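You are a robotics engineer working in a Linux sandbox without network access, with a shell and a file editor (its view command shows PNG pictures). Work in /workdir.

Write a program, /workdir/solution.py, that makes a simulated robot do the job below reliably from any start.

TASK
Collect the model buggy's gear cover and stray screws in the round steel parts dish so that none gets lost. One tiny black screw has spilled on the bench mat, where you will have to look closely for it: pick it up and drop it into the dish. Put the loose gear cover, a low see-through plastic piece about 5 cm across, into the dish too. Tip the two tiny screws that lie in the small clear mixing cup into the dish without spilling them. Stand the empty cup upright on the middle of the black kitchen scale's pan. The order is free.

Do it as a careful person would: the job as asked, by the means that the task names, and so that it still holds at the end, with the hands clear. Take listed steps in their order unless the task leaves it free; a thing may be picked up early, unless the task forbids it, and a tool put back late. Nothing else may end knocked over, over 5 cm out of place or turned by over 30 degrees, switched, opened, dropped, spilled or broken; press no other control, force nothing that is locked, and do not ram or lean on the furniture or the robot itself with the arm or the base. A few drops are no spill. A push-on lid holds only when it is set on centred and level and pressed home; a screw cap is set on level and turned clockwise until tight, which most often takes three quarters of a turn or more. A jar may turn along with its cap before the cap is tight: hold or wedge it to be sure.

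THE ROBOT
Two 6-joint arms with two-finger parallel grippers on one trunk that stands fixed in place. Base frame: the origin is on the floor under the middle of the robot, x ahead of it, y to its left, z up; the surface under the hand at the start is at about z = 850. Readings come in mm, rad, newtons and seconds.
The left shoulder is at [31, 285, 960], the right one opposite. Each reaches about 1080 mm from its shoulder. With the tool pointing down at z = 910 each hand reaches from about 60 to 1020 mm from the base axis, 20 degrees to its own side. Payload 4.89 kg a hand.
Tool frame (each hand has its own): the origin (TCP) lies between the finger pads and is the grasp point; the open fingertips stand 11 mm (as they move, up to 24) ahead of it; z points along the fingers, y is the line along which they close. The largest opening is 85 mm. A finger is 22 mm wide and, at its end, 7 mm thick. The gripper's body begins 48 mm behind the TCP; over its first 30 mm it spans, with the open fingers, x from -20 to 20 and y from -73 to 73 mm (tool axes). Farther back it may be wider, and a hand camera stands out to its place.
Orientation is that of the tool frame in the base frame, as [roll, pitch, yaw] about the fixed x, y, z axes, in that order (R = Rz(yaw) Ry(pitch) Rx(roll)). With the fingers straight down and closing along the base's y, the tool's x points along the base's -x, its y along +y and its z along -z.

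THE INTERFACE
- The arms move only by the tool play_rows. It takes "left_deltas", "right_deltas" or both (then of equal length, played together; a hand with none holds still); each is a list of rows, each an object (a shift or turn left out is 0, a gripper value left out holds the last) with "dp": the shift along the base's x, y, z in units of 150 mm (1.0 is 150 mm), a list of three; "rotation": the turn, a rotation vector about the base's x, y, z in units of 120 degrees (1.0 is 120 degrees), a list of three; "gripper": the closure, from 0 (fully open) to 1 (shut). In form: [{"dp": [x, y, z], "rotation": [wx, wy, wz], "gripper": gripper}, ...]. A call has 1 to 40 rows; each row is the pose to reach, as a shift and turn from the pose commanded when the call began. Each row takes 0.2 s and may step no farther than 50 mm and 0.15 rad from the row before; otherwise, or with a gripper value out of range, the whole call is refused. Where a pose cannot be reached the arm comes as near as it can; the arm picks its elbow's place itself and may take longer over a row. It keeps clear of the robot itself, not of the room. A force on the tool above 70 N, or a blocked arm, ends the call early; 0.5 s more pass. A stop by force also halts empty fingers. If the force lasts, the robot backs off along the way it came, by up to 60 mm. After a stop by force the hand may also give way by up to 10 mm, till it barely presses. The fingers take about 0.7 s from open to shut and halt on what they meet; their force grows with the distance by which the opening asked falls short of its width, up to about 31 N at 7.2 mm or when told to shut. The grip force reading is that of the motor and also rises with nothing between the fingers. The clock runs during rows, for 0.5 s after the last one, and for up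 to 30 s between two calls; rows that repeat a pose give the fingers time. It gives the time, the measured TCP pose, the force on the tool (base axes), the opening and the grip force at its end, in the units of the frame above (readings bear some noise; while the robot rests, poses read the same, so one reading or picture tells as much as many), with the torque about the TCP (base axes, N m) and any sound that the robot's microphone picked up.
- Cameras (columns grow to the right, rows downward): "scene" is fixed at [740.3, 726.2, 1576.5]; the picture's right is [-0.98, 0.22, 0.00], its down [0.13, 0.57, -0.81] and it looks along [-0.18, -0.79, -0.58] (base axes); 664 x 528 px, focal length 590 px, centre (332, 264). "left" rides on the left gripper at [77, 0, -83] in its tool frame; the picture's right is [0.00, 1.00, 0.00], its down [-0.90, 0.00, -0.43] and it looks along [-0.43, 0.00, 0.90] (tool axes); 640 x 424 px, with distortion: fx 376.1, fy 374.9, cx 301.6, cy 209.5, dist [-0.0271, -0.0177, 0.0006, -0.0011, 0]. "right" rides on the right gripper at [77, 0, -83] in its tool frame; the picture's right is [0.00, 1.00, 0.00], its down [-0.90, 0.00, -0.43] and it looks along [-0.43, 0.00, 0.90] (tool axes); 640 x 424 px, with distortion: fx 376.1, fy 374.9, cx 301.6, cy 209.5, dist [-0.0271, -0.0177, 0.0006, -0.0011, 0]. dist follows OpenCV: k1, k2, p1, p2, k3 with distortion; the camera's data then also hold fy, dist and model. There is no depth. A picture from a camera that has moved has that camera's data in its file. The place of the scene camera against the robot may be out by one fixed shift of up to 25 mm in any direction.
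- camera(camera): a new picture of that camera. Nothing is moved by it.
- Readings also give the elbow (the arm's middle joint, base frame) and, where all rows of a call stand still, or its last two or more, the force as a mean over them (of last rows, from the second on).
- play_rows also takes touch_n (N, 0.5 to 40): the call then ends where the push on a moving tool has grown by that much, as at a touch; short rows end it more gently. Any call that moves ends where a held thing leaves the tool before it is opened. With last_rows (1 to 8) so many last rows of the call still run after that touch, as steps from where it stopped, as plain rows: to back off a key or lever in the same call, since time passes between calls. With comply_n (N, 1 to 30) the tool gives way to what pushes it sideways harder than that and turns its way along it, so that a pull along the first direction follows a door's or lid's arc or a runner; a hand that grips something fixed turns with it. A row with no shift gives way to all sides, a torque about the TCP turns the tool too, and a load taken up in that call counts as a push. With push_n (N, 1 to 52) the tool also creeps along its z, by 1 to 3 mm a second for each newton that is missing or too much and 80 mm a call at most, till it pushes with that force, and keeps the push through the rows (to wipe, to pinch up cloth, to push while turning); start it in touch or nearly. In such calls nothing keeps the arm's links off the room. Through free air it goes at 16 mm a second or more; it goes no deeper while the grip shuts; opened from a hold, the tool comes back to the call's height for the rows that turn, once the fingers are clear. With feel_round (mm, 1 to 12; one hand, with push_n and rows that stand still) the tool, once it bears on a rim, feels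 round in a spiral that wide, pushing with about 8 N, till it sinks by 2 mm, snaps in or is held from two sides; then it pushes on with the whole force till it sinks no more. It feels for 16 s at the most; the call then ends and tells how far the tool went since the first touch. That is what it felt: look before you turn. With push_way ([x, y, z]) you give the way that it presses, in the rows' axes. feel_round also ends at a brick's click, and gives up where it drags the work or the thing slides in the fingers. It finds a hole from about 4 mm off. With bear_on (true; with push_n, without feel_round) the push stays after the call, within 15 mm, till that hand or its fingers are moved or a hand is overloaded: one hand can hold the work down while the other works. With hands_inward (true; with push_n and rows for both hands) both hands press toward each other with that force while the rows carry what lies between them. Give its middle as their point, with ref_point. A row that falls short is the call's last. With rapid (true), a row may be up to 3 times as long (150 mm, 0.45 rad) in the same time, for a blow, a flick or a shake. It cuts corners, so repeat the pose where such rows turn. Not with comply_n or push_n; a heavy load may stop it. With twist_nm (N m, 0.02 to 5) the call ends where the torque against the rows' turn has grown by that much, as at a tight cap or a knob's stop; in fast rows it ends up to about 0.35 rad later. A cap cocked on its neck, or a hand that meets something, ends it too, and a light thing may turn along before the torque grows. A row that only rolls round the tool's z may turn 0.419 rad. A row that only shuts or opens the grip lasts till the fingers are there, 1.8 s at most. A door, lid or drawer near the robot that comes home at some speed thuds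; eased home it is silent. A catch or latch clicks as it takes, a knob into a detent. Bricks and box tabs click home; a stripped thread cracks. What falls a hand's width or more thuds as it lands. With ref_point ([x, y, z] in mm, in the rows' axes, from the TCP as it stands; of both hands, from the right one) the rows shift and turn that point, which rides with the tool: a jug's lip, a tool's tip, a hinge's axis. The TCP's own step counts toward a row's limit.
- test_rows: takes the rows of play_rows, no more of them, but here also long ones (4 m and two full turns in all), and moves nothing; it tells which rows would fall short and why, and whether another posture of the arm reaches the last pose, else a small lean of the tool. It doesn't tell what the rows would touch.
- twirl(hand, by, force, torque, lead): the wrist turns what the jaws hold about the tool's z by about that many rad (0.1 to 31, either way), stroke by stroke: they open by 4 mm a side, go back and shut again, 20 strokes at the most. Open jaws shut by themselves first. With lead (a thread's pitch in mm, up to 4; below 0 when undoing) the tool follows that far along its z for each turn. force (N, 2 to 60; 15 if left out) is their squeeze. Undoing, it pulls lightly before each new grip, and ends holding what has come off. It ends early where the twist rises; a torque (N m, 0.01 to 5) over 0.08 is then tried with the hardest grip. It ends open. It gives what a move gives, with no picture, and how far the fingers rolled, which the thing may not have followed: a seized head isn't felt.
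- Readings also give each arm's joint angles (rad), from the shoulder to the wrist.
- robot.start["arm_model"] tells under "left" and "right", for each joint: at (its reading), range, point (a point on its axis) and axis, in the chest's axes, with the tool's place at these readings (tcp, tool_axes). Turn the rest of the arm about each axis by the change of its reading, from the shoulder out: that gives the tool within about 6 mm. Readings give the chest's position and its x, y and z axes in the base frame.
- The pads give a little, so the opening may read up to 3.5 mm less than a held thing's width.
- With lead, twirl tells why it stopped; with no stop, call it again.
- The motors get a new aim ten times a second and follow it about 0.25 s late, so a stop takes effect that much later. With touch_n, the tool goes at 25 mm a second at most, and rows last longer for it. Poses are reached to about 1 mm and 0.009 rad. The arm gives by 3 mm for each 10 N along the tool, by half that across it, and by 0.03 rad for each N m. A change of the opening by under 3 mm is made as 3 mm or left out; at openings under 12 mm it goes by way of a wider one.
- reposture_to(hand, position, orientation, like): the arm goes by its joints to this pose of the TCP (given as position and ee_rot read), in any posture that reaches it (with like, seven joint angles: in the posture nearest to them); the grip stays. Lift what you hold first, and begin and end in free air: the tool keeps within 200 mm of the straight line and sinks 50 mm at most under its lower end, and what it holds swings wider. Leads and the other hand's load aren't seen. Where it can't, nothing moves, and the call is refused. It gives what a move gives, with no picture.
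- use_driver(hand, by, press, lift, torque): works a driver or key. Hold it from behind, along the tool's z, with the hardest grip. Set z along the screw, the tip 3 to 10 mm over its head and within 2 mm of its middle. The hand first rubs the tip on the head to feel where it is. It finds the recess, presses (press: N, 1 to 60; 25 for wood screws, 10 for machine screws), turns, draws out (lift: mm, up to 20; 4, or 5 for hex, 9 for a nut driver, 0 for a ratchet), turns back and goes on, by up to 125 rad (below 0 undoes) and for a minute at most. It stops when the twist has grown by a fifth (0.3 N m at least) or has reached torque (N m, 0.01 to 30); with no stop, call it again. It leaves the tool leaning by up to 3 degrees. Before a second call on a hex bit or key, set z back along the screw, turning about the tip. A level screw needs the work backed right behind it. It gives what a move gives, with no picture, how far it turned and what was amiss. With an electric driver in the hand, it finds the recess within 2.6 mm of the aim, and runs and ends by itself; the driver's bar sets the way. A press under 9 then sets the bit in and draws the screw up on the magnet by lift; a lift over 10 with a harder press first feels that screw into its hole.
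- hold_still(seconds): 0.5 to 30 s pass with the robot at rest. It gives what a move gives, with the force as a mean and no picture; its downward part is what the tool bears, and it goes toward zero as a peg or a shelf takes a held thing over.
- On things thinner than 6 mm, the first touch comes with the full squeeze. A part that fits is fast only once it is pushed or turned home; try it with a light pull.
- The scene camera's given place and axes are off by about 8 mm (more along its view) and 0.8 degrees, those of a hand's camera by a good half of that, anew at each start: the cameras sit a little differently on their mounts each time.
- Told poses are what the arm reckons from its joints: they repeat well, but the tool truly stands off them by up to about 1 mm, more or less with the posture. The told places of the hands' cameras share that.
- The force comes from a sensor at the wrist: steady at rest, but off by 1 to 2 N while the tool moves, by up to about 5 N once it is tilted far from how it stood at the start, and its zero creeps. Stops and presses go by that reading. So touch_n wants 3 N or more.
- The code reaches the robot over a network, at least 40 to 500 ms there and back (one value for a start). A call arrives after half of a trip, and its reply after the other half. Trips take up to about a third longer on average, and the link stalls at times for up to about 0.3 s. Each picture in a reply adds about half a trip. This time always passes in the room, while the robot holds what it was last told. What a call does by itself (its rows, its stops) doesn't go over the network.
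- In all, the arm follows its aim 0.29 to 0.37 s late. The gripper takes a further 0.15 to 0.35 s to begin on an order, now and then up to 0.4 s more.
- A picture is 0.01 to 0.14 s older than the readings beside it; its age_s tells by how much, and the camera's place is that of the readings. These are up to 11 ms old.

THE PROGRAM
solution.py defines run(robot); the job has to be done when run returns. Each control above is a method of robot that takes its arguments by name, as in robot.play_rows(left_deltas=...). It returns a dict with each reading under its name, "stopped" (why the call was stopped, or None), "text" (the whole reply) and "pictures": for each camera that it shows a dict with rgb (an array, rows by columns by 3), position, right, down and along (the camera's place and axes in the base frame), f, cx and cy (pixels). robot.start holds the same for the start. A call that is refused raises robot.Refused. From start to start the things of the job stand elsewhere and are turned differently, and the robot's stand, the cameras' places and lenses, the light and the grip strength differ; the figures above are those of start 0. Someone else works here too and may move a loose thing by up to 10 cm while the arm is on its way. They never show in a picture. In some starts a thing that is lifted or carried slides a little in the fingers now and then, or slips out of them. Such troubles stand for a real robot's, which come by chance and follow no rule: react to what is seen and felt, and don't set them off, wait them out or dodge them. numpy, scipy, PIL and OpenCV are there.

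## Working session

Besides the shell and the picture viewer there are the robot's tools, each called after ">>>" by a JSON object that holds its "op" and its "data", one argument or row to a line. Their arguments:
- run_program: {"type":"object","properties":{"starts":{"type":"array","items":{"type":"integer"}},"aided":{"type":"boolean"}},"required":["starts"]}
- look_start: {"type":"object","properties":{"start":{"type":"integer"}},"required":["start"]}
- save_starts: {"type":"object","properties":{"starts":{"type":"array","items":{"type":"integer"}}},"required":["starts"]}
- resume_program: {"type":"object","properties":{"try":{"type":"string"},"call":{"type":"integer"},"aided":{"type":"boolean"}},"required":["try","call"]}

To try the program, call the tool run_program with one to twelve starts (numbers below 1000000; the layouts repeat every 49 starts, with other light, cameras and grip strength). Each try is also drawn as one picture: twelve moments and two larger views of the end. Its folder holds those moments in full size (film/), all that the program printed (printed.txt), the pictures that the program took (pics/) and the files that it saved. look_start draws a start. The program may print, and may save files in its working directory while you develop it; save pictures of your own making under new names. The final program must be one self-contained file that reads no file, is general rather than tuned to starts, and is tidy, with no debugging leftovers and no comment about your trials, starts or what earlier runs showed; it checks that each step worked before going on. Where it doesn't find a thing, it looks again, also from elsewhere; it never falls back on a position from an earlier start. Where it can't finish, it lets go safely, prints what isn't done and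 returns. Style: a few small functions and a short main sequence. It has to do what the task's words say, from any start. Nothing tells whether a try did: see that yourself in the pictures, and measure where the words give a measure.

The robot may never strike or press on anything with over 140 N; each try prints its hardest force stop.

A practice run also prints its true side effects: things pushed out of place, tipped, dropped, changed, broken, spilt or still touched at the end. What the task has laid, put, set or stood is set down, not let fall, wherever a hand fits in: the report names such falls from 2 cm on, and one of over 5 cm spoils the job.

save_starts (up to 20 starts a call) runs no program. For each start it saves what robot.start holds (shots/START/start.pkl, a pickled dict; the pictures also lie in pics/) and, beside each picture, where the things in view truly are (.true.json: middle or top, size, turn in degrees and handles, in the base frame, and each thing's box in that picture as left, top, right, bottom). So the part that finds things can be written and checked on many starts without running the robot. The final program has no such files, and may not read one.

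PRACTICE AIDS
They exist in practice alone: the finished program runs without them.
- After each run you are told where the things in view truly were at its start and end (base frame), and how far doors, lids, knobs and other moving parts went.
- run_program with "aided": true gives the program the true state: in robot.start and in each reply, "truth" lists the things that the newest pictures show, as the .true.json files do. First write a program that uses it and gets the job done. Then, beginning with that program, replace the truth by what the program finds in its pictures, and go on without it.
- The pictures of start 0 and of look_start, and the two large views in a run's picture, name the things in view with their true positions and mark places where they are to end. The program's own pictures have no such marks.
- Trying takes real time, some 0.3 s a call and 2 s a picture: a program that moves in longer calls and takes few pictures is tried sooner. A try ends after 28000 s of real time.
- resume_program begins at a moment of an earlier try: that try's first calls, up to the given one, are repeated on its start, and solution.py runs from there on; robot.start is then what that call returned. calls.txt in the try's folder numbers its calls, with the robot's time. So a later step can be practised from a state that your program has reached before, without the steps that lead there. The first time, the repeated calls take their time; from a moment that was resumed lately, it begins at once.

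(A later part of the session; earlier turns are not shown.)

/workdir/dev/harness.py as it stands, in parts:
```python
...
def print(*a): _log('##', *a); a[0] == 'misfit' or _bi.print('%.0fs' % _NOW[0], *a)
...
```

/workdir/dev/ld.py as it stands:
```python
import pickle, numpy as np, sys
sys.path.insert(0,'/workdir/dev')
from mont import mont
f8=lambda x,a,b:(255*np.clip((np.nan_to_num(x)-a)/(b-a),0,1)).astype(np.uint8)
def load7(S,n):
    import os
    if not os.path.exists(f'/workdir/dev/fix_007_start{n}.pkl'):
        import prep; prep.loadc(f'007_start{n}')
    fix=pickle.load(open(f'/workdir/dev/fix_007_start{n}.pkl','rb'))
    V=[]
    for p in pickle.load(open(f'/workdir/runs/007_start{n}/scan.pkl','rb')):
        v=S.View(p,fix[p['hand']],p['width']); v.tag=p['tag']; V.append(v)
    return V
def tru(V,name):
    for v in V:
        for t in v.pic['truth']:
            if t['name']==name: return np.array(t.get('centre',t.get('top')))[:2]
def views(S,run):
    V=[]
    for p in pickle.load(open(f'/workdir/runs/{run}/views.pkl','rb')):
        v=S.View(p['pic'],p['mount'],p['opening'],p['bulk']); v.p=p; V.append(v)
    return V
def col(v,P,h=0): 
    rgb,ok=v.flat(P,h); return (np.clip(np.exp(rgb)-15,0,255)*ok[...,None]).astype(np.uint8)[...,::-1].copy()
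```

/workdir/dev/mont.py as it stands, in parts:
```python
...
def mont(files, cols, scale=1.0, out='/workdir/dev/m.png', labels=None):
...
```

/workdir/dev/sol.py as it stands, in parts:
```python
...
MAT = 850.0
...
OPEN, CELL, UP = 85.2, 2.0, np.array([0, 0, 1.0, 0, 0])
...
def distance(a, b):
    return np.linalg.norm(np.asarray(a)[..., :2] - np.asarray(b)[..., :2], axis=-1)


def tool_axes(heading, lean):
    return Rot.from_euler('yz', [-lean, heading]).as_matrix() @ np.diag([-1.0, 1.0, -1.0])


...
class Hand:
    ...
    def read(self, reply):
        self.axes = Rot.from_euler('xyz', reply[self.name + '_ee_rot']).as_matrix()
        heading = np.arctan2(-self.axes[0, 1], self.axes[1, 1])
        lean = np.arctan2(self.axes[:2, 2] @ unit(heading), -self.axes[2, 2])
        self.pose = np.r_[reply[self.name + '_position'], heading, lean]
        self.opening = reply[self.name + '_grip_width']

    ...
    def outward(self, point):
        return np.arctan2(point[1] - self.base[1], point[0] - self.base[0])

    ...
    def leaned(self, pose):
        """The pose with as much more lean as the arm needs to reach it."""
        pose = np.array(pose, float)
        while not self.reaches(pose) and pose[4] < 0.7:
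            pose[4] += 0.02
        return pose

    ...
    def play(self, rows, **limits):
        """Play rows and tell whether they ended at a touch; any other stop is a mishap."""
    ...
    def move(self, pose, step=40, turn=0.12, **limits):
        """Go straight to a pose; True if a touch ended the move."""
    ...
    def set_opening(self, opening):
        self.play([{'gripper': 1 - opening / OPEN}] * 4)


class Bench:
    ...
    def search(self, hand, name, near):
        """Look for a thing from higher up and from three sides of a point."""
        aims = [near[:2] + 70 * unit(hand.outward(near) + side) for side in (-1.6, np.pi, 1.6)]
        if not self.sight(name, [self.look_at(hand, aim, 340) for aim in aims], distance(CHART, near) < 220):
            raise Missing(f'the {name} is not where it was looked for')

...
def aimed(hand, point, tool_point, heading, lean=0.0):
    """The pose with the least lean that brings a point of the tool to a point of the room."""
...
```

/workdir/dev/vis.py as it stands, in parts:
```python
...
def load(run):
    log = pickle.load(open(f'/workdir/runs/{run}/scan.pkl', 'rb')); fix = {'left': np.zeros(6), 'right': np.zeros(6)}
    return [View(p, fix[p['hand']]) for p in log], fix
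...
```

```bash
cd /workdir; cat runs/010_start50/log.txt | cut -c1-170; ls runs/010_start50 runs/010_start50/film; cat runs/010_start50/printed.txt
```

```text
  38.4 p12 ## misfit [0.2, 0.35, 0.63]
  38.4 p12 mount [-0.7 -0.4  0.4  0.7  5.   1. ]
  77.1 p24 ## misfit [0.17, 0.31, 0.53]
  77.1 p24 mount [-2.2  1.  -7.1 -1.5 -1.5  0.5]
  77.1 p24 find dish 24 [ 440. -258.    0.] score 0.93 err [-1. -1.]
  77.1 p24 find scale 24 [440. 288.   0.] score 0.91 err [ 0. -2.]
  77.1 p24 find cup 24 [502. -22.   0.] score 0.81 err [ 1. -1.]
  77.1 p24 find cover 24 [946.    0.   -0.3] score 0.74 err [-3.  1.]
  77.1 p24 specks 24 0.7 [772.  54.] [623. -55.] [889. 103.] [2.6 1.8 1.5] err [-1. -1.]
 118.3 p25 specks 1 1.8 [773.  54.] [4.1 1.3 1.3] err [ 0. -1.]
 122.9 p26 specks 1 2.0 [773.  54.] [4.1 1.2 1.2] err [ 0. -1.]
 122.9 p26 grip pose screw left [779.  52. 875. -17.   0.] turn 10 [1, 1, 1, -5]
 129.1 p26 grip 18 17.6
 133.6 p26 touch [779.  52. 869. -17.   0.] [779.  52. 874. -17.   0.]
 137.2 p26 grip 0 6.1
 139.1 p26 detour [773.  54.] [array([756.5, -27. ])] [ 440. -258.]
 147.7 p27 find dish 1 [ 442. -258.    0.] score 0.58 err [ 1. -1.]
 155.7 p27 grip 22.1 22.1
 171.2 p28 find dish 1 [ 440. -260.    0.] score 0.80 err [-1. -3.]
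 171.2 p28 floor 64 [13.  -7.5] ['0.36', '0.05', '0.03']
 176.4 p29 find cup 1 [500. -24.   0.] score 0.93 err [-1. -3.]
 176.4 p29 grip pose cup right [498. -26. 889.  42.  50.] turn 0 [20, 20, 20, 20]
 186.9 p29 grip 38 44.0
 194.8 p30 find dish 1 [ 440. -260.    0.] score 0.50 err [-1. -3.]
 216.2 p30 STOP stopped in row 13 (right hand): the held thing left the tool; the commanded pose is now the measured one [259.7, 539.9, 1199.8] [426.2, 76.6, 1079.5]
 216.2 p30 SOUND thud
 216.2 p30 ## empty_cup: the cup slipped out of the fingers
 234.6 p33 find cup 3 [508.  28.   0.] score 0.80 err [ 0. -1.]
 239.9 p34 find cup 1 [506.  26.   0.] score 0.89 err [-2. -3.]
 239.9 p34 grip pose cup right [504.  24. 889.  45.  50.] turn 0 [20, 20, 20, 20]
 250.7 p34 grip 38 42.9
 259.3 p35 find dish 1 [ 440. -260.    0.] score 0.50 err [-1. -3.]
 286.8 p37 find scale 2 [440. 288.   0.] score 0.90 err [ 0. -2.]
 286.8 p37 grip pose cup right [457. 286. 907.  61.  50.] turn 0 [17, 17, 17, 17]
 298.0 p37 touch [457. 286. 897.  61.  50.] [457. 286. 908.  61.  50.]
 309.4 p38 on pan None [458. 288.] ['0.049', '0.045', '0.041']
 313.6 p39 on pan None [458. 288.] ['0.049', '0.041', '0.040']
 318.4 p40 on pan None [458. 288.] ['0.045', '0.043', '0.043']
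 318.4 p40 ## empty_cup: the cup is not seen upright on the pan
 331.2 p43 find cup 3 None score 0.17 err None
 331.2 p43 ## empty_cup: the cup is not where it was looked for
 368.9 p55 ## misfit [0.18, 0.31, 0.48]
 368.9 p55 mount [-0.4  0.3  0.6  1.1  4.8  1. ]
 406.9 p67 ## misfit [0.16, 0.27, 0.46]
 406.9 p67 mount [-2.   1.2 -6.9 -1.5 -1.5  0.5]
 406.9 p67 find dish 24 [ 440. -258.    0.] score 0.93 err [-1. -1.]
 406.9 p67 find scale 24 [440. 290.   0.] score 0.91 err [0. 0.]
 406.9 p67 find cup 24 None score 0.38 err None
 406.9 p67 find cover 24 [946.    0.   -0.3] score 0.75 err [-3.  1.]
 435.9 p70 find cup 3 None score 0.09 err None
 435.9 p70 ## empty_cup: the cup is not where it was looked for
 473.8 p82 ## misfit [0.17, 0.28, 0.45]
 473.8 p82 mount [-0.   0.   0.6  0.8  4.6  0.8]
 513.2 p94 ## misfit [0.17, 0.3, 0.54]
 513.2 p94 mount [-2.1  1.3 -7.3 -1.2 -1.8  0.7]
 513.2 p94 find dish 24 [ 440. -258.    0.] score 0.93 err [-1. -1.]
 513.2 p94 find scale 24 [440. 290.   0.] score 0.91 err [0. 0.]
 513.2 p94 find cup 24 None score 0.38 err None
 513.2 p94 find cover 24 [946.    0.   -0.3] score 0.74 err [-3.  1.]
 540.3 p97 find cup 3 None score 0.09 err None
 540.3 p97 ## empty_cup: the cup is not where it was looked for
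 578.6 p109 ## misfit [0.16, 0.28, 0.56]
 578.6 p109 mount [-0.2 -0.4  0.3  0.4  4.9  0.6]
 618.0 p121 ## misfit [0.17, 0.29, 0.53]
 618.0 p121 mount [-2.5  1.2 -7.3 -1.2 -1.7  0.7]
 618.0 p121 find dish 24 [ 440. -258.    0.] score 0.93 err [-1. -1.]
 618.0 p121 find scale 24 [440. 290.   0.] score 0.91 err [0. 0.]
 618.0 p121 find cup 24 None score 0.37 err None
 618.0 p121 find cover 24 [946.    0.   -0.3] score 0.74 err [-3.  1.]
 644.5 p124 find cup 3 None score 0.18 err None
 644.5 p124 ## empty_cup: the cup is not where it was looked for
 644.5 p124 ## Not done: empty_cup.
 650.7 p125 find dish 1 [ 440. -260.    0.] score 0.82 err [-1. -3.]
 650.7 p125 floor 64 [13. -8.] [ 13. -18.] [  8.5 -22.5] ['0.41', '0.28', '0.25']
 662.9 p126 find cover 1 [946.    2.   -0.5] score 0.85 err [-3.  3.]
 662.9 p126 grip pose cover left [ 440. -260.  916.   -1.    0.] turn 60 [8, 8, 8, 8]
 662.9 p126 grip pose cover left [939.   4. 877. -15.  18.] turn 10 [8, 8, 8, 8]
 674.2 p126 grip 25 33.9
 676.1 p126 detour [939.3   4.1] [array([689.6, -53. ])] [ 440. -260.]
 685.1 p127 find dish 1 [ 442. -258.    0.] score 0.51 err [ 1. -1.]
 695.1 p127 touch [ 426. -245.  881.  -61.   18.] [ 426. -245.  892.  -60.   18.]
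 712.5 p128 find dish 1 [ 440. -260.    0.] score 0.80 err [-1. -3.]
 712.5 p128 cover in dish True
runs/010_start50:
calls.txt
film
film.png
log.txt
pics
printed.txt
solution.py
views.pkl

runs/010_start50/film:
00_0s.png
01_23s.png
02_51s.png
03_111s.png
04_141s.png
05_181s.png
06_229s.png
07_292s.png
08_361s.png
09_474s.png
10_591s.png
11_717s.png
216s empty_cup: the cup slipped out of the fingers
318s empty_cup: the cup is not seen upright on the pan
331s empty_cup: the cup is not where it was looked for
436s empty_cup: the cup is not where it was looked for
540s empty_cup: the cup is not where it was looked for
644s empty_cup: the cup is not where it was looked for
644s Not done: empty_cup.
end 717s 128 pics
```

```bash
cd /workdir; for s in 49 53 58; do echo == $s; grep -vE "misfit|mount|find (dish|scale|cover) 24" runs/010_start$s/log.txt | cut -c1-190 | awk 'NR<=75' | grep -vE "specks 1 1.8 \[[0-9]\.[0-9] " ; done
```

```text
== 49
  59.8 p24 find cup 24 [408.  50.   0.] score 0.66 err [-2. -2.]
  59.8 p24 specks 24 0.7 [821. -45.] [ 583. -347.] [1088.  290.] [2.5 1.7 1.6] err [-2.  0.]
  94.7 p25 specks 1 1.8 [820.5 -44.5] [4.7 1.5 1.2] err [-2.5  0.5]
  98.1 p26 specks 1 2.0 [821. -44.] [795.5  36. ] [3.9 2.2 1.2] err [-2.  1.]
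  98.1 p26 grip pose screw right [827. -45. 875. -14.   0.] turn -40 [1, 1, 1, 1]
 104.3 p26 grip 18 18.4
 108.2 p26 touch [827. -45. 869. -14.   0.] [826. -46. 874. -14.  -0.]
 111.2 p26 grip 0 0.0
 111.2 p26 ## collect_screw: the fingers missed the screw
 113.8 p26 grip 16.0 16.0
 122.4 p27 specks 1 1.8 [820.8 -41.2] [4.4 1.6 1.4] err [-1.2  1.8]
 125.8 p28 specks 1 2.0 [820.8 -40.7] [796.8  36.8] [3.8 2.3 1.2] err [-1.2  2.3]
 125.8 p28 grip pose screw right [827. -42. 875. -14.   0.] turn -40 [1, 1, 1, 1]
 131.9 p28 grip 18 17.9
 136.0 p28 touch [827. -42. 869. -14.   0.] [827. -42. 874. -13.  -0.]
 139.2 p28 grip 0 5.1
 140.8 p28 detour [820.8 -40.7] [array([680.4, -24.3])] [ 590. -108.]
 146.7 p29 find dish 1 [ 594. -108.    0.] score 0.62 err [1. 0.]
 153.6 p29 grip 21.1 20.8
 160.2 p30 find dish 1 [ 592. -108.    0.] score 0.75 err [-1.  0.]
 160.2 p30 floor 64 [21. 11.] ['0.23', '0.03', '0.03']
 164.4 p31 find cup 1 [408.  52.   0.] score 0.81 err [-2.  0.]
 164.4 p31 grip pose cup right [407.  50. 889.  64.  50.] turn 10 [20, 20, 20, 8]
 174.1 p31 grip 38 43.5
 181.0 p32 find dish 1 [ 592. -108.    0.] score 0.42 err [-1.  0.]
 199.8 p32 STOP stopped in row 13 (right hand): the held thing left the tool; the commanded pose is now the measured one [260.2, 539.9, 1199.5] [500.6, 82.4, 1090.6]
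 199.8 p32 SOUND thud
 199.8 p32 ## empty_cup: the cup slipped out of the fingers
 214.6 p35 find cup 3 [648.  52.   0.] score 0.56 err [-5. -3.]
 219.3 p36 find cup 1 [636.  48.   0.] score 0.74 err [-17.  -7.]
 222.8 p37 find cup 1 [636.  48.   0.] score 0.73 err [-17.  -7.]
 222.8 p37 grip pose cup right [634.  47. 889.  19.  50.] turn -20 [9, 9, 9, 1]
 233.8 p37 grip 38 44.5
 235.7 p37 STOP stopped in row 4 (right hand): the held thing left the tool; the commanded pose is now the measured one [260.4, 539.7, 1199.5] [633.1, 47.0, 913.3]
 235.7 p37 ## empty_cup: the cup slipped out of the fingers
 251.2 p40 find cup 3 [628.  52.   0.] score 0.61 err [-17.  -8.]
 255.2 p41 find cup 1 [628.  52.   0.] score 0.74 err [-17.  -8.]
 255.2 p41 grip pose cup right [626.  51. 889.  20.  50.] turn -20 [9, 9, 9, -1]
 264.6 p41 grip 38 44.0
 271.2 p42 find dish 1 [ 592. -110.    0.] score 0.41 err [-1. -2.]
 295.4 p44 find scale 2 [490. 190.   0.] score 0.86 err [0. 0.]
 295.4 p44 grip pose cup right [507. 188. 907.  54.  50.] turn 0 [17, 17, 17, 17]
 305.3 p44 touch [507. 188. 897.  54.  50.] [507. 188. 909.  54.  50.]
 314.9 p45 on pan None [508. 190.] ['0.044', '0.041', '0.040']
 318.1 p46 on pan None [508. 190.] ['0.047', '0.045', '0.041']
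 322.0 p47 on pan None [508. 190.] ['0.038', '0.038', '0.037']
 322.0 p47 ## empty_cup: the cup is not seen upright on the pan
 331.7 p50 find cup 3 None score 0.09 err None
 331.7 p50 ## empty_cup: the cup is not where it was looked for
 391.5 p74 find cup 24 [ 324. -592.    0.] score 0.59 err [-194. -788.]
 411.8 p75 find cup 1 None score 0.52 err None
 421.8 p78 find cup 3 None score 0.30 err None
 421.8 p78 ## empty_cup: the cup is not where it was looked for
 478.5 p102 find cup 24 [ 324. -590.    0.] score 0.59 err [-194. -786.]
 498.0 p103 find cup 1 None score 0.52 err None
 507.9 p106 find cup 3 None score 0.28 err None
 507.9 p106 ## empty_cup: the cup is not where it was looked for
 507.9 p106 ## Not done: empty_cup.
 513.8 p107 find dish 1 [ 592. -108.    0.] score 0.77 err [-1.  0.]
 513.8 p107 floor 64 [  9.5 -12.5] [20.  12.5] [-34. -46.] ['0.32', '0.29', '0.20']
 518.4 p108 find cover 1 [950. -32.   0.] score 0.81 err [-7.  3.]
 518.4 p108 grip pose cover right [ 592. -108.  916.    0.    0.] turn -30 [8, 8, 8, 8]
 518.4 p108 grip pose cover right [944. -33. 877.  14.  16.] turn -10 [8, 8, 8, 8]
 527.9 p108 grip 25 33.9
 529.4 p108 detour [944.2 -34. ] [array([ 868.1, -146. ])] [ 592. -108.]
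 536.1 p109 find dish 1 [ 592. -108.    0.] score 0.50 err [-1.  0.]
 544.8 p109 touch [ 575. -104.  881.   30.   16.] [ 575. -104.  892.   31.   16.]
 553.4 p110 find dish 1 [ 590. -108.    0.] score 0.76 err [-3.  0.]
 553.4 p110 cover in dish True
== 53
  56.5 p24 find cup 24 [550.   6.   0.] score 0.80 err [0. 1.]
  56.5 p24 specks 24 0.7 [872. -45.] [ 723. -153.] [842.  -7.] [2.4 2.1 1.8] err None
  91.3 p25 specks 1 1.8 [871.  -45.5] [4.7 1.6 1.4] err [-2.  -0.5]
  94.4 p26 specks 1 2.0 [870.5 -45. ] [847.   36.5] [4.8 2.5 1.4] err [-2.5  0. ]
  94.4 p26 grip pose screw right [876. -46. 875.  -5.   0.] turn -30 [1, 1, 1, -5]
  99.9 p26 grip 18 18.2
 103.9 p26 touch [876. -46. 869.  -5.   0.] [876. -45. 874.  -5.  -0.]
 106.8 p26 grip 0 0.0
 106.8 p26 ## collect_screw: the fingers missed the screw
 109.0 p26 grip 16.0 16.0
 117.2 p27 specks 1 1.8 [872.5 -44.5] [3.8 1.4 1.4] err [-0.5 -0.5]
 120.4 p28 specks 1 2.0 [872. -45.] [4.  1.7 1.5] err [-1. -1.]
 120.4 p28 grip pose screw right [878. -47. 875. -15.   0.] turn -40 [1, 1, 1, -5]
 126.4 p28 grip 18 17.9
 130.5 p28 touch [878. -47. 869. -15.   0.] [878. -47. 874. -15.  -0.]
 134.1 p28 grip 0 5.7
 135.6 p28 detour [872. -45.] [array([806. , -26.5])] [ 540. -308.]
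 138.0 p28 STOP stopped in row 3 (right hand): the held thing left the tool; the commanded pose is now the measured one [260.5, 539.9, 1200.6] [822.7, -30.8, 939.1]
 138.0 p28 ## collect_screw: the screw slipped out of the fingers
 139.9 p28 grip 16.0 16.0
 147.0 p29 specks 1 1.8 [918.2  14.7] [4.2 1.6 1.5] err [-0.8  1.7]
 150.4 p30 specks 1 2.0 [917.7  13.7] [3.7 1.6 1.4] err [-1.3  0.7]
 150.4 p30 grip pose screw right [917.  13. 876.  37.  15.] turn 10 [0, 0, 0, 0]
 154.8 p30 grip 18 18.2
 158.6 p30 touch [917.  13. 870.  37.  15.] [917.  14. 875.  37.  15.]
 161.5 p30 grip 0 1.1
 162.6 p30 STOP stopped in row 4 (right hand): the held thing left the tool; the commanded pose is now the measured one [260.3, 540.1, 1200.6] [917.6, 13.8, 900.5]
 162.6 p30 ## collect_screw: the screw slipped out of the fingers
 164.4 p30 grip 16.0 16.0
 181.0 p31 specks 1 1.8 [823.1 -64.2] [3.2 1.7 1.6] err [-95.9 -90.2]
 184.2 p32 specks 1 2.0 [847.6  36.3] [2.1 1.4 1.2] err [-71.4  10.3]
 358.2 p49 specks 1 1.8 [1.  0.9 0.9] err None
 392.9 p53 specks 1 1.8 [1.  1.  0.9] err None
 486.7 p62 specks 1 1.8 [1. 1. 1.] err None
 611.7 p75 specks 1 1.8 [582.1 530.3] [1.9 1.7 1.6] err [-336.9  504.3]
 616.9 p76 specks 1 2.0 [1.7 1.5 1.5] err None
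== 58
  58.8 p24 find cup 24 [464.  38.   0.] score 0.74 err [ 1. -1.]
  58.8 p24 specks 24 0.7 [822. -46.] [ 673. -155.] [ 583. -349.] [2.7 2.1 1.7] err [-1. -1.]
  93.7 p25 specks 1 1.8 [821.5 -46.5] [4.2 1.3 1.3] err [-1.5 -1.5]
  97.2 p26 specks 1 2.0 [821.  -46.5] [797.5  36. ] [4.2 2.4 1.4] err [-2.  -1.5]
  97.2 p26 grip pose screw right [827. -48. 875. -14.   0.] turn -40 [1, 1, 1, -5]
 103.3 p26 grip 18 18.5
 107.2 p26 touch [827. -48. 869. -14.   0.] [827. -48. 874. -14.   0.]
 110.6 p26 grip 0 4.8
 112.2 p26 detour [821.  -46.5] [array([702.5, -20.2])] [ 434. -244.]
 119.3 p27 find dish 1 [ 434. -244.    0.] score 0.57 err [ 0. -2.]
 126.0 p27 grip 20.8 20.9
 132.6 p28 find dish 1 [ 432. -246.    0.] score 0.70 err [-2. -4.]
 132.6 p28 floor 64 [19.  3.] ['0.19', '0.07', '0.06']
 137.0 p29 find cup 1 [462.  38.   0.] score 0.90 err [-1. -1.]
 137.0 p29 grip pose cup right [460.  36. 889.  49.  50.] turn 0 [20, 20, 20, 16]
 146.2 p29 grip 38 44.4
 153.2 p30 find dish 1 [ 432. -246.    0.] score 0.39 err [-2. -4.]
 177.5 p32 find scale 2 [490. 188.   0.] score 0.85 err [ 0. -2.]
 177.5 p32 grip pose cup right [507. 186. 907.  54.  50.] turn 0 [17, 17, 17, 17]
 189.6 p32 ## empty_cup: the cup did not come to rest at the right height
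 215.4 p35 find cup 3 [464.  40.   0.] score 0.82 err [ 0. -1.]
 219.9 p36 find cup 1 None score 0.53 err None
 229.8 p39 find cup 3 [388.  40.   0.] score 0.73 err [1. 0.]
 234.0 p40 find cup 1 [388.  40.   0.] score 0.79 err [1. 0.]
 234.0 p40 grip pose cup right [387.  38. 889.  55.  50.] turn 0 [20, 20, 20, 20]
 243.9 p40 grip 38 44.9
 251.0 p41 find dish 1 [ 432. -246.    0.] score 0.39 err [-2. -4.]
 275.1 p43 find scale 2 [490. 188.   0.] score 0.85 err [ 0. -2.]
 275.1 p43 grip pose cup right [507. 186. 907.  54.  50.] turn 0 [17, 17, 17, 17]
 286.2 p43 ## empty_cup: the cup did not come to rest at the right height
 312.0 p46 find cup 3 [390.  42.   0.] score 0.78 err [1. 1.]
 316.2 p47 find cup 1 [390.  42.   0.] score 0.87 err [1. 1.]
 316.2 p47 grip pose cup right [389.  40. 889.  54.  50.] turn 0 [20, 20, 20, 16]
 325.4 p47 grip 38 44.0
 332.4 p48 find dish 1 [ 432. -246.    0.] score 0.39 err [-2. -4.]
 356.6 p50 find scale 2 [490. 188.   0.] score 0.85 err [ 0. -2.]
 356.6 p50 grip pose cup right [507. 186. 907.  54.  50.] turn 0 [17, 17, 17, 17]
 368.5 p50 touch [507. 186. 897.  54.  50.] [507. 186. 904.  54.  50.]
 378.1 p51 on pan [509. 190.] [508. 188.] ['0.082', '0.043', '0.040']
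 378.1 p51 floor 16 ['0.00', '-0.00', '-0.00']
 382.8 p52 find dish 1 [ 432. -244.    0.] score 0.72 err [-2. -2.]
 382.8 p52 floor 64 [18.5  1. ] [ 19.  -14.5] [ -6.5 -14. ] ['0.24', '0.21', '0.16']
 393.6 p53 find cover 1 [980.  202.   -0.8] score 0.84 err [-2.  2.]
 393.6 p53 grip pose cover left [ 432. -244.  916.   -1.    0.] turn 60 [8, 8, 8, 8]
 393.6 p53 grip pose cover left [976. 204. 876. -23.  10.] turn -10 [8, 2, -16, -121]
 406.0 p53 grip 25 35.2
 407.6 p53 detour [976.4 203.3] [array([ 854.2, -145.3])] [ 432. -244.]
 416.7 p54 find dish 1 [ 434. -244.    0.] score 0.42 err [ 0. -2.]
 424.9 p54 touch [ 425. -228.  880.  -61.   10.] [ 425. -228.  893.  -61.   10.]
 439.6 p55 find dish 1 [ 432. -244.    0.] score 0.69 err [-2. -2.]
 439.6 p55 cover in dish True
```

View /workdir/runs/010_start50/film.png

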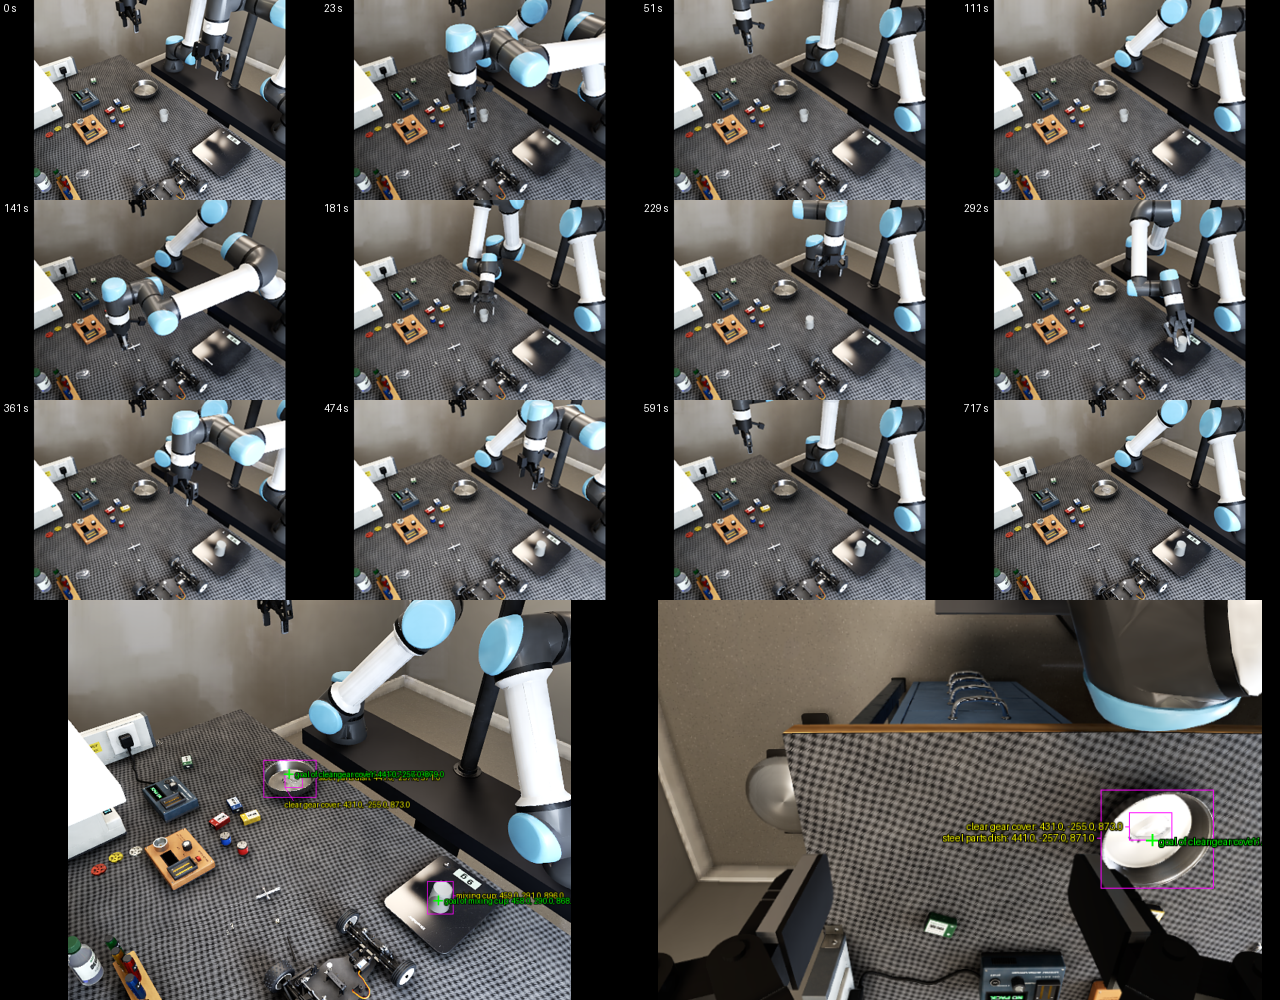

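```bash
cd /workdir; head -c 1500 runs/010_start50/calls.txt; echo; awk '$0 ~ /(19[0-9]|20[0-9]|21[0-9])\.[0-9] s/' runs/010_start50/calls.txt | cut -c1-200 | head -30; grep -E "cup|STOP|SOUND" runs/010_start53/log.txt | cut -c1-190 | head -30
```

```text
1 3.3 s play_rows
2 6.4 s play_rows
3 8.8 s play_rows
4 9.2 s camera
5 11.5 s play_rows
6 12.0 s camera
7 14.4 s play_rows
8 14.9 s camera
9 17.2 s play_rows
10 17.6 s camera
11 20.6 s play_rows
12 21.1 s camera
13 23.4 s play_rows
14 23.8 s camera
15 25.9 s play_rows
16 26.3 s camera
17 28.1 s play_rows
18 28.6 s camera
19 30.6 s play_rows
20 31.1 s camera
21 32.9 s play_rows
22 33.4 s camera
23 35.4 s play_rows
24 35.9 s camera
25 38.4 s play_rows
26 38.8 s camera
27 45.4 s play_rows
28 47.9 s play_rows
29 48.3 s camera
30 50.6 s play_rows
31 51.0 s camera
32 53.5 s play_rows
33 53.9 s camera
34 56.2 s play_rows
35 56.6 s camera
36 59.4 s play_rows
37 59.8 s camera
38 62.1 s play_rows
39 62.5 s camera
40 64.5 s play_rows
41 65.0 s camera
42 66.7 s play_rows
43 67.1 s camera
44 69.2 s play_rows
45 69.7 s camera
46 71.5 s play_rows
47 71.9 s camera
48 74.0 s play_rows
49 74.4 s camera
50 77.1 s play_rows
51 77.5 s camera
52 111.2 s play_rows
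53 116.7 s play_rows
54 118.3 s play_rows
55 118.8 s camera
56 121.4 s play_rows
57 122.9 s play_rows
58 123.3 s camera
59 126.5 s play_rows
60 129.1 s play_rows
61 130.8 s play_rows
62 133.6 s play_rows
63 135.0 s play_rows
64 137.2 s play_rows
65 139.1 s play_rows
66 140.9 s play_rows
67 143.0 s play_rows
68 146.2 s play_rows
69 147.7 s play_rows
70 148.1 s camera
71 150.3 s play_rows
72 153.5 s play_rows
73 155.7 s play_rows
74 157.8 s play_rows
75 160.4 s play_rows
76 166.3 s play_rows
77 169.8 s play_rows
78 171.2 s play_rows
79 171.
88 190.5 s play_rows
89 193.3 s play_rows
90 194.8 s play_rows
91 195.2 s camera
92 199.8 s play_rows
93 202.5 s play_rows
94 206.1 s play_rows
95 208.4 s play_rows
96 212.4 s play_rows
97 216.2 s play_rows
98 218.4 s play_rows
  56.5 p24 find cup 24 [550.   6.   0.] score 0.80 err [0. 1.]
 138.0 p28 STOP stopped in row 3 (right hand): the held thing left the tool; the commanded pose is now the measured one [260.5, 539.9, 1200.6] [822.7, -30.8, 939.1]
 162.6 p30 STOP stopped in row 4 (right hand): the held thing left the tool; the commanded pose is now the measured one [260.3, 540.1, 1200.6] [917.6, 13.8, 900.5]
1767.2 p208 find cup 1 [548.   4.   0.] score 0.94 err [-2. -1.]
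1767.2 p208 grip pose cup right [546.   2. 889.  41.  50.] turn 0 [20, 20, 20, 20]
1800.8 p209 STOP stopped in row 11 (right hand): the held thing left the tool; the commanded pose is now the measured one [259.8, 539.5, 1199.3] [526.0, -49.3, 1061.2]
1800.8 p209 SOUND thud
1800.8 p209 ## empty_cup: the cup slipped out of the fingers
1814.8 p212 find cup 3 [ 616. -136.    0.] score 0.80 err [-3.  0.]
1819.3 p213 find cup 1 [ 616. -136.    0.] score 0.88 err [-3.  0.]
1819.3 p213 grip pose cup right [ 614. -137.  889.   17.   50.] turn -10 [20, 20, 20, 20]
1858.2 p216 grip pose cup right [557. 188. 907.  51.  50.] turn 0 [17, 17, 17, 17]
1883.7 p219 ## empty_cup: the cup is not seen upright on the pan
1893.0 p222 find cup 3 None score 0.09 err None
1893.0 p222 ## empty_cup: the cup is not where it was looked for
1946.5 p246 find cup 24 None score 0.50 err None
1968.5 p249 find cup 3 None score 0.09 err None
1968.5 p249 ## empty_cup: the cup is not where it was looked for
2021.9 p273 find cup 24 None score 0.50 err None
2044.4 p276 find cup 3 None score 0.09 err None
2044.4 p276 ## empty_cup: the cup is not where it was looked for
2097.9 p300 find cup 24 None score 0.50 err None
2120.1 p303 find cup 3 None score 0.09 err None
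2120.1 p303 ## empty_cup: the cup is not where it was looked for
2120.1 p303 ## Not done: empty_cup.
```

```bash
cd /workdir/dev; cat > t13.py <<'E'
import sol as S, numpy as np, cv2
from ld import *
np.set_printoptions(precision=1,suppress=True)
ims=[];lab=[]
for run in ['009_start3','009_start5','010_start55','010_start59','010_start58','010_start50','010_start49']:
    V=views(S,run)
    for i,v in enumerate(V):
        if v.p['bulk']==45:
            t=[t for t in v.p['truth'] or [] if t['name']=='mixing cup']
            pose=v.p['pose']; R=S.tool_axes(*pose[3:])
            print(run,i,v.p['opening'],[(R.T@(np.array(x['centre'])-pose[:3]),{k:x[k] for k in x if k not in('name','centre','box')}) for x in t])
            if run in('010_start58','010_start50','010_start55'):
                ims.append(v.picture['rgb'][200:424,180:440,::-1].copy());lab.append(f'{run[-2:]} {i}')
mont(ims,6,1,labels=lab)
E
python3 t13.py; cat mont.py
```

```text
009_start3 31 44.4 [(array([ 5.7, -0.3, 10.1]), {'size': [46.0, 45.0, 55.0], 'yaw': 51.0, 'tilt': 50, 'foot_top_z': [939.0, 1018.0]})]
009_start3 32 44.4 [(array([ 5.9, -0.5, 11.2]), {'size': [46.0, 45.0, 55.0], 'yaw': 78.0, 'tilt': 49, 'foot_top_z': [1092.0, 1171.0]})]
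009_start3 33 44.4 [(array([ 6.6, -0.2, 10.7]), {'size': [46.0, 45.0, 55.0], 'yaw': 74.0, 'tilt': 39, 'foot_top_z': [1089.0, 1168.0]})]
009_start5 29 43.9 [(array([5.8, 0.3, 8.5]), {'size': [46.0, 45.0, 55.0], 'yaw': 138.0, 'tilt': 50, 'foot_top_z': [938.0, 1023.0]})]
009_start5 30 43.9 [(array([ 5.6, -0.4,  8.6]), {'size': [46.0, 45.0, 55.0], 'yaw': 169.0, 'tilt': 51, 'foot_top_z': [1091.0, 1176.0]})]
009_start5 31 43.9 [(array([6.2, 0.2, 8.2]), {'size': [46.0, 45.0, 55.0], 'yaw': 172.0, 'tilt': 45, 'foot_top_z': [1091.0, 1175.0]})]
010_start55 29 44.5 [(array([6. , 0.6, 9.8]), {'size': [46.0, 45.0, 55.0], 'yaw': -85.0, 'tilt': 50, 'foot_top_z': [939.0, 1019.0]})]
010_start55 30 44.5 [(array([ 6.1,  0.7, 10. ]), {'size': [46.0, 45.0, 55.0], 'yaw': -54.0, 'tilt': 50, 'foot_top_z': [1092.0, 1172.0]})]
010_start55 31 43.5 [(array([ 4.3, -0. , 10.6]), {'size': [46.0, 45.0, 55.0], 'yaw': -51.0, 'tilt': 48, 'foot_top_z': [1092.0, 1171.0]})]
010_start59 29 44.0 [(array([6. , 0. , 9.4]), {'size': [46.0, 45.0, 55.0], 'yaw': 4.0, 'tilt': 51, 'foot_top_z': [943.0, 1015.0]})]
010_start59 30 44.0 [(array([5.3, 0.1, 9.2]), {'size': [46.0, 45.0, 55.0], 'yaw': 56.0, 'tilt': 50, 'foot_top_z': [1097.0, 1169.0]})]
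010_start59 31 44.0 [(array([ 6. , -0. ,  9.6]), {'size': [46.0, 45.0, 55.0], 'yaw': 56.0, 'tilt': 45, 'foot_top_z': [1096.0, 1169.0]})]
010_start58 29 43.1 [(array([2.1, 0.2, 8.5]), {'size': [46.0, 45.0, 55.0], 'yaw': -153.0, 'tilt': 51, 'foot_top_z': [944.0, 1015.0]})]
010_start58 30 41.1 [(array([-8.1,  0.2,  4.5]), {'size': [46.0, 45.0, 55.0], 'yaw': -125.0, 'tilt': 54, 'foot_top_z': [1103.0, 1173.0]})]
010_start58 31 41.1 [(array([-8.6,  0.3,  4.4]), {'size': [46.0, 45.0, 55.0], 'yaw': -124.0, 'tilt': 51, 'foot_top_z': [1103.0, 1174.0]})]
010_start58 40 44.0 [(array([5. , 0.6, 9.4]), {'size': [46.0, 45.0, 55.0], 'yaw': -164.0, 'tilt': 50, 'foot_top_z': [943.0, 1017.0]})]
010_start58 41 43.6 [(array([ 2.8,  0.3, 10. ]), {'size': [46.0, 45.0, 55.0], 'yaw': -133.0, 'tilt': 51, 'foot_top_z': [1096.0, 1169.0]})]
010_start58 42 43.6 [(array([ 2.7, -0.3,  9.7]), {'size': [46.0, 45.0, 55.0], 'yaw': -132.0, 'tilt': 49, 'foot_top_z': [1096.0, 1170.0]})]
010_start58 47 44.0 [(array([ 7.7, -0.4,  8.3]), {'size': [46.0, 45.0, 55.0], 'yaw': -156.0, 'tilt': 50, 'foot_top_z': [946.0, 1017.0]})]
010_start58 48 43.6 [(array([ 3.6, -0.5,  6.1]), {'size': [46.0, 45.0, 55.0], 'yaw': -126.0, 'tilt': 46, 'foot_top_z': [1100.0, 1171.0]})]
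010_start58 49 43.6 [(array([4.1, 0.1, 7.1]), {'size': [46.0, 45.0, 55.0], 'yaw': -125.0, 'tilt': 43, 'foot_top_z': [1100.0, 1172.0]})]
010_start50 29 43.5 [(array([ 2.6,  0.1, 11.2]), {'size': [46.0, 45.0, 55.0], 'yaw': -61.0, 'tilt': 51, 'foot_top_z': [941.0, 1016.0]})]
010_start50 34 42.9 [(array([ 4.6,  0.7, 12.8]), {'size': [46.0, 45.0, 55.0], 'yaw': -65.0, 'tilt': 130, 'foot_top_z': [941.0, 1013.0]})]
010_start50 35 42.9 [(array([ 5. ,  0.8, 12.5]), {'size': [46.0, 45.0, 55.0], 'yaw': -25.0, 'tilt': 129, 'foot_top_z': [1093.0, 1166.0]})]
010_start50 36 42.9 [(array([ 5.5,  0.3, 12.3]), {'size': [46.0, 45.0, 55.0], 'yaw': -24.0, 'tilt': 138, 'foot_top_z': [1092.0, 1165.0]})]
010_start49 31 43.5 [(array([ 6. , -0.8,  8.7]), {'size': [46.0, 45.0, 55.0], 'yaw': 131.0, 'tilt': 51, 'foot_top_z': [941.0, 1018.0]})]
010_start49 41 44.0 [(array([ 1.3, -1.4, 28.2]), {'size': [46.0, 45.0, 55.0], 'yaw': 144.0, 'tilt': 36, 'foot_top_z': [920.0, 1002.0]})]
010_start49 42 44.0 [(array([ 1.4, -1. , 26.9]), {'size': [46.0, 45.0, 55.0], 'yaw': 172.0, 'tilt': 34, 'foot_top_z': [1075.0, 1156.0]})]
010_start49 43 44.0 [(array([ 2.2, -1.7, 27.1]), {'size': [46.0, 45.0, 55.0], 'yaw': 171.0, 'tilt': 36, 'foot_top_z': [1075.0, 1156.0]})]
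import sys, cv2, numpy as np
def mont(files, cols, scale=1.0, out='/workdir/dev/m.png', labels=None):
    ims=[]
    for i,f in enumerate(files):
        im=cv2.imread(f) if isinstance(f,str) else f.copy()
        if im.ndim==2: im=cv2.cvtColor(im,cv2.COLOR_GRAY2BGR)
        if scale!=1: im=cv2.resize(im,None,fx=scale,fy=scale,interpolation=cv2.INTER_AREA if scale<1 else cv2.INTER_CUBIC)
        l=labels[i] if labels else (f[-34:] if isinstance(f,str) else '')
        cv2.putText(im,str(l),(3,14),0,0.45,(0,255,255),1)
        ims.append(im)
    h=max(i.shape[0] for i in ims); w=max(i.shape[1] for i in ims)
    rows=(len(ims)+cols-1)//cols
    M=np.zeros((rows*h,cols*w,3),np.uint8)
    for k,im in enumerate(ims):
        M[(k//cols)*h:(k//cols)*h+im.shape[0],(k%cols)*w:(k%cols)*w+im.shape[1]]=im
    cv2.imwrite(out,M)
if __name__=='__main__':
    mont(sys.argv[4:],int(sys.argv[2]),float(sys.argv[3]),sys.argv[1])
```

View /workdir/dev/m.png

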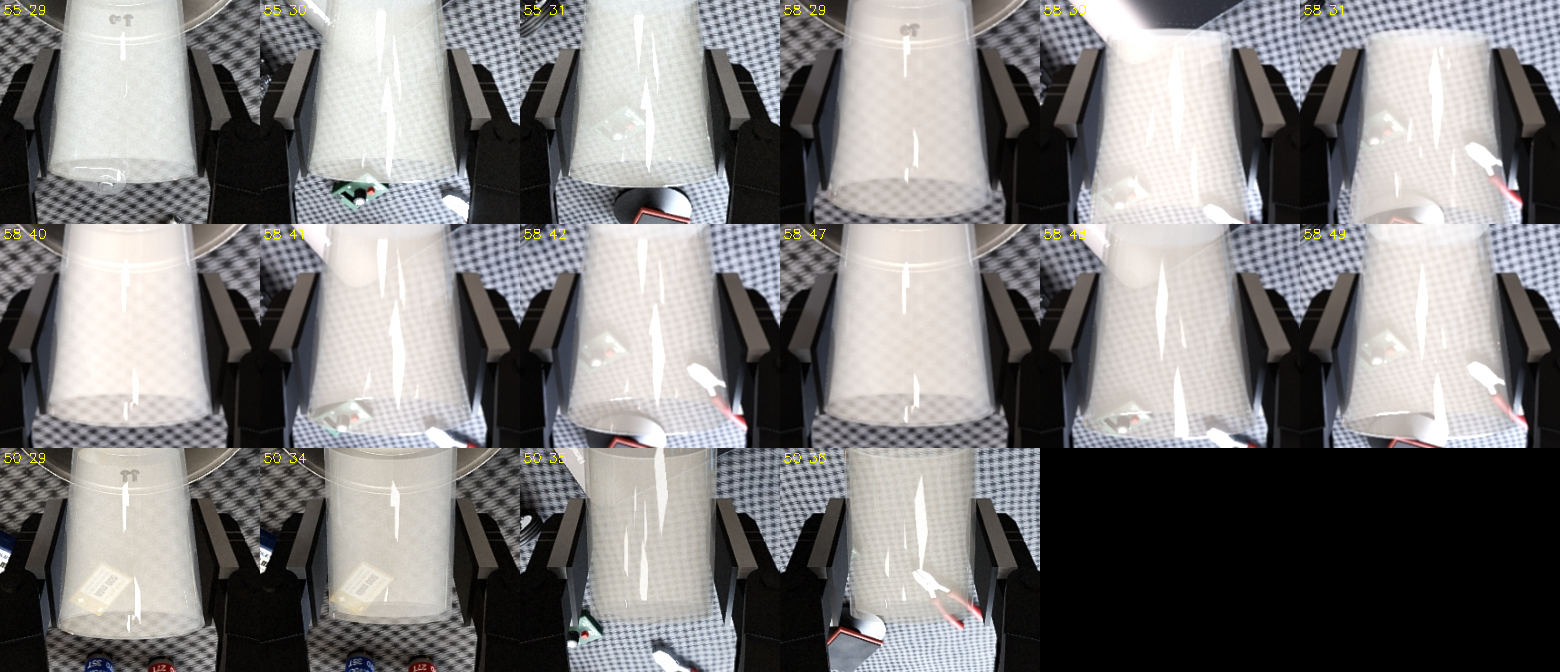

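```bash
cd /workdir/dev; cat > t14.py <<'E'
import sol as S, numpy as np, cv2, re, glob, pickle
np.set_printoptions(precision=1,suppress=True)
import sys
for d in sorted(sum([glob.glob(f'/workdir/runs/{r}_*') for r in sys.argv[1:]],[])):
    P=pickle.load(open(d+'/views.pkl','rb')); L=open(d+'/log.txt').read().split('\n')
    for i,l in enumerate(L):
        if 'grip pose screw' in l:
            n=int(re.search(r' p(\d+) ',l).group(1))
            t=[t for p in P[:n] for t in p['truth'] or [] if t['name']=='motor screw']
            t=t[-1] if t else None
            pose=np.array(re.search(r'\[(.*?)\]',l).group(1).split(),float)
            w=[x.split()[-1] for x in L[i:i+5] if ' grip 0 ' in x]
            R=S.tool_axes(*np.radians(pose[3:]))
            print(d[-11:],l.split()[5],pose,'rel',R.T@(np.array(t['centre'])-pose[:3]),'yaw-head',(t['yaw']-pose[3]+180)%360-180,t.get('tilt'),t['size'],t['centre'][2],'w',w)
E
python3 t14.py 008 009 010
```

```text
/008_start5 right [879. -52. 875.  64.   0.] rel [-3.7  8.5 23. ] yaw-head -27.0 74 [4.0, 4.0, 5.0] 852.0 w ['0.0']
/008_start5 right [878. -51. 875.  74.   0.] rel [-4.4  6.5 23. ] yaw-head -29.0 74 [4.0, 4.0, 5.0] 852.0 w ['0.0']
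/008_start5 right [894. -58. 876. -26.   5.] rel [13.6  7.7 22.9] yaw-head 122.0 74 [4.0, 4.0, 5.0] 852.0 w ['0.0']
/008_start5 right [896. -60. 876. -16.   3.] rel [13.7 11.  23.3] yaw-head 112.0 74 [4.0, 4.0, 5.0] 852.0 w ['0.0']
/008_start5 right [896. -60. 876. -16.   3.] rel [13.7 11.  23.3] yaw-head 112.0 74 [4.0, 4.0, 5.0] 852.0 w ['0.0']
/009_start3 left [923.   3. 876. -26.  14.] rel [ 6.7  1.8 23.1] yaw-head 63.0 74 [4.0, 4.0, 5.0] 852.0 w ['0.0']
/009_start3 left [923.   1. 876. -26.  15.] rel [ 7.1  1.8 23. ] yaw-head 85.0 74 [4.0, 4.0, 5.0] 852.0 w ['1.5']
/009_start5 right [877. -48. 875. -15.   0.] rel [ 4.6  1.9 23. ] yaw-head 52.0 74 [4.0, 4.0, 5.0] 852.0 w ['6.0']
010_start49 right [827. -45. 875. -14.   0.] rel [ 3.9 -1.  23. ] yaw-head 51.0 74 [4.0, 4.0, 5.0] 852.0 w ['0.0']
010_start49 right [827. -42. 875. -14.   0.] rel [ 4.6 -2.2 23. ] yaw-head 97.0 74 [4.0, 4.0, 5.0] 852.0 w ['5.1']
010_start50 left [779.  52. 875. -17.   0.] rel [ 6.6  1.1 23. ] yaw-head 54.0 74 [4.0, 4.0, 5.0] 852.0 w ['6.1']
010_start53 right [876. -46. 875.  -5.   0.] rel [ 3.1  0.7 23. ] yaw-head 42.0 74 [4.0, 4.0, 5.0] 852.0 w ['0.0']
010_start53 right [878. -47. 875. -15.   0.] rel [ 5.6  1.6 23. ] yaw-head 64.0 74 [4.0, 4.0, 5.0] 852.0 w ['5.7']
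010_start53 right [917.  13. 876.  37.  15.] rel [ 4.7 -1.2 23.6] yaw-head 1.0 74 [4.0, 4.0, 5.0] 852.0 w ['1.1']
010_start55 right [872. -90. 875.  72.   0.] rel [ 4.4 -2.5 23. ] yaw-head -35.0 74 [4.0, 4.0, 5.0] 852.0 w ['4.4']
010_start58 right [827. -48. 875. -14.   0.] rel [ 4.6  1.9 23. ] yaw-head 51.0 74 [4.0, 4.0, 5.0] 852.0 w ['4.8']
010_start59 right [876. -47. 875.  -5.   0.] rel [ 3.2  1.7 23. ] yaw-head 42.0 74 [4.0, 4.0, 5.0] 852.0 w ['4.8']
```

```bash
cd /workdir/dev; cat > x_pinch.py <<'E'


# ======== pinch experiment
def run(robot):
    rng = np.random.default_rng(1)
    hand = Hand(robot, 'right', -1); left = Hand(robot, 'left', 1)
    left.move(np.array([260, 540, 1200, 0, 0.]))
    out = open('log.txt', 'w')
    last = {}
    orig = robot.play_rows
    class R:
        start = robot.start
        def camera(s, **k): return robot.camera(**k)
        def play_rows(s, **k):
            last['r'] = orig(**k); return last['r']
    hand.robot = R()
    def truth():
        r = robot.camera(camera='right')
        for t in r['truth']:
            if t['name'] == 'motor screw': return t
    def fz(): return round(last['r']['right_contact_force'][2], 1)
    sc = [t for t in robot.start['truth'] if t['name'] == 'kitchen scale'][0]
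    p = np.array(sc['centre'][:2]) + [333, -235]
    hand.move(hand.leaned([p[0] - 40, p[1] - 20, 1100, 0.3, 0]))
    hand.move(hand.leaned([p[0] - 10, p[1], 930, 0.3, 0]))
    home = np.array([760, p[1] - 30])
    for n in range(45):
        t = truth()
        if t is None:
            hand.move(hand.leaned(np.r_[hand.pose[:2], 1050, hand.pose[3], 0])); t = truth()
            if t is None: out.write('lost\n'); break
        c = np.array(t['centre'][:2], float)
        mode = 'ABC'[n % 3]; lean = np.radians([0, 15, 15][n // 3 % 3]); x = [4, 6, 8][n // 3 % 3]
        heading = hand.outward(c) + (rng.uniform(-1, 1) if distance(c, hand.base) < 850 else 0)
        pose = aimed(hand, np.r_[c, MAT + 1], (x, 0, 24.3), heading, lean)
        try:
            hand.move(pose + 20 * UP); hand.set_opening(18)
            hand.move(pose + 6 * UP, step=5)
            hand.move(pose - 6 * UP, step=1.5, touch_n=3)
            z0, f0 = hand.pose[2] - pose[2], fz()
            if mode == 'A': hand.move(hand.pose + 0.3 * UP)
            if mode == 'B': hand.play([{'dp': [0, 0, -1.0 / 150]}] * 2)
            if mode == 'C': hand.play([{}] * 4, push_n=4)
            z1, f1 = hand.pose[2] - pose[2], fz()
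            hand.play([{'gripper': 1}] * 4, **({'push_n': 4} if mode == 'C' else {}))
            z2, f2, w = hand.pose[2] - pose[2], fz(), hand.opening
            res = 'miss'
            if w > 0.3:
                res = 'slip'
                hand.move(hand.pose + 25 * UP, step=12)
                back = aimed(hand, np.r_[home, MAT + 3], (x, 0, 24.3), hand.outward(home) + rng.uniform(-.8, .8), pose[4])
                hand.move(back + 30 * UP)
                w2 = hand.opening
                hand.move(back, step=8)
                res = 'held %.1f' % w2 if w2 > 0.3 else 'slip'
        except Mishap as m:
            res += ' ' + str(m)[:60]
        out.write(f"{n} {mode} lean {np.degrees(pose[4]):.0f} x {x} rel {(t['yaw'] - np.degrees(heading) + 90) % 180 - 90:.0f} tilt {t.get('tilt')} z {z0:.1f} {z1:.1f} {z2:.1f} f {f0} {f1} {f2} w {w} {res}\n"); out.flush()
        hand.set_opening(18)
        hand.move(hand.leaned(hand.pose + 35 * UP)); hand.set_opening(40)
    hand.move(hand.leaned(hand.pose + 100 * UP))
E
cat sol.py x_pinch.py > ../solution.py
```

```text
(no output)
```

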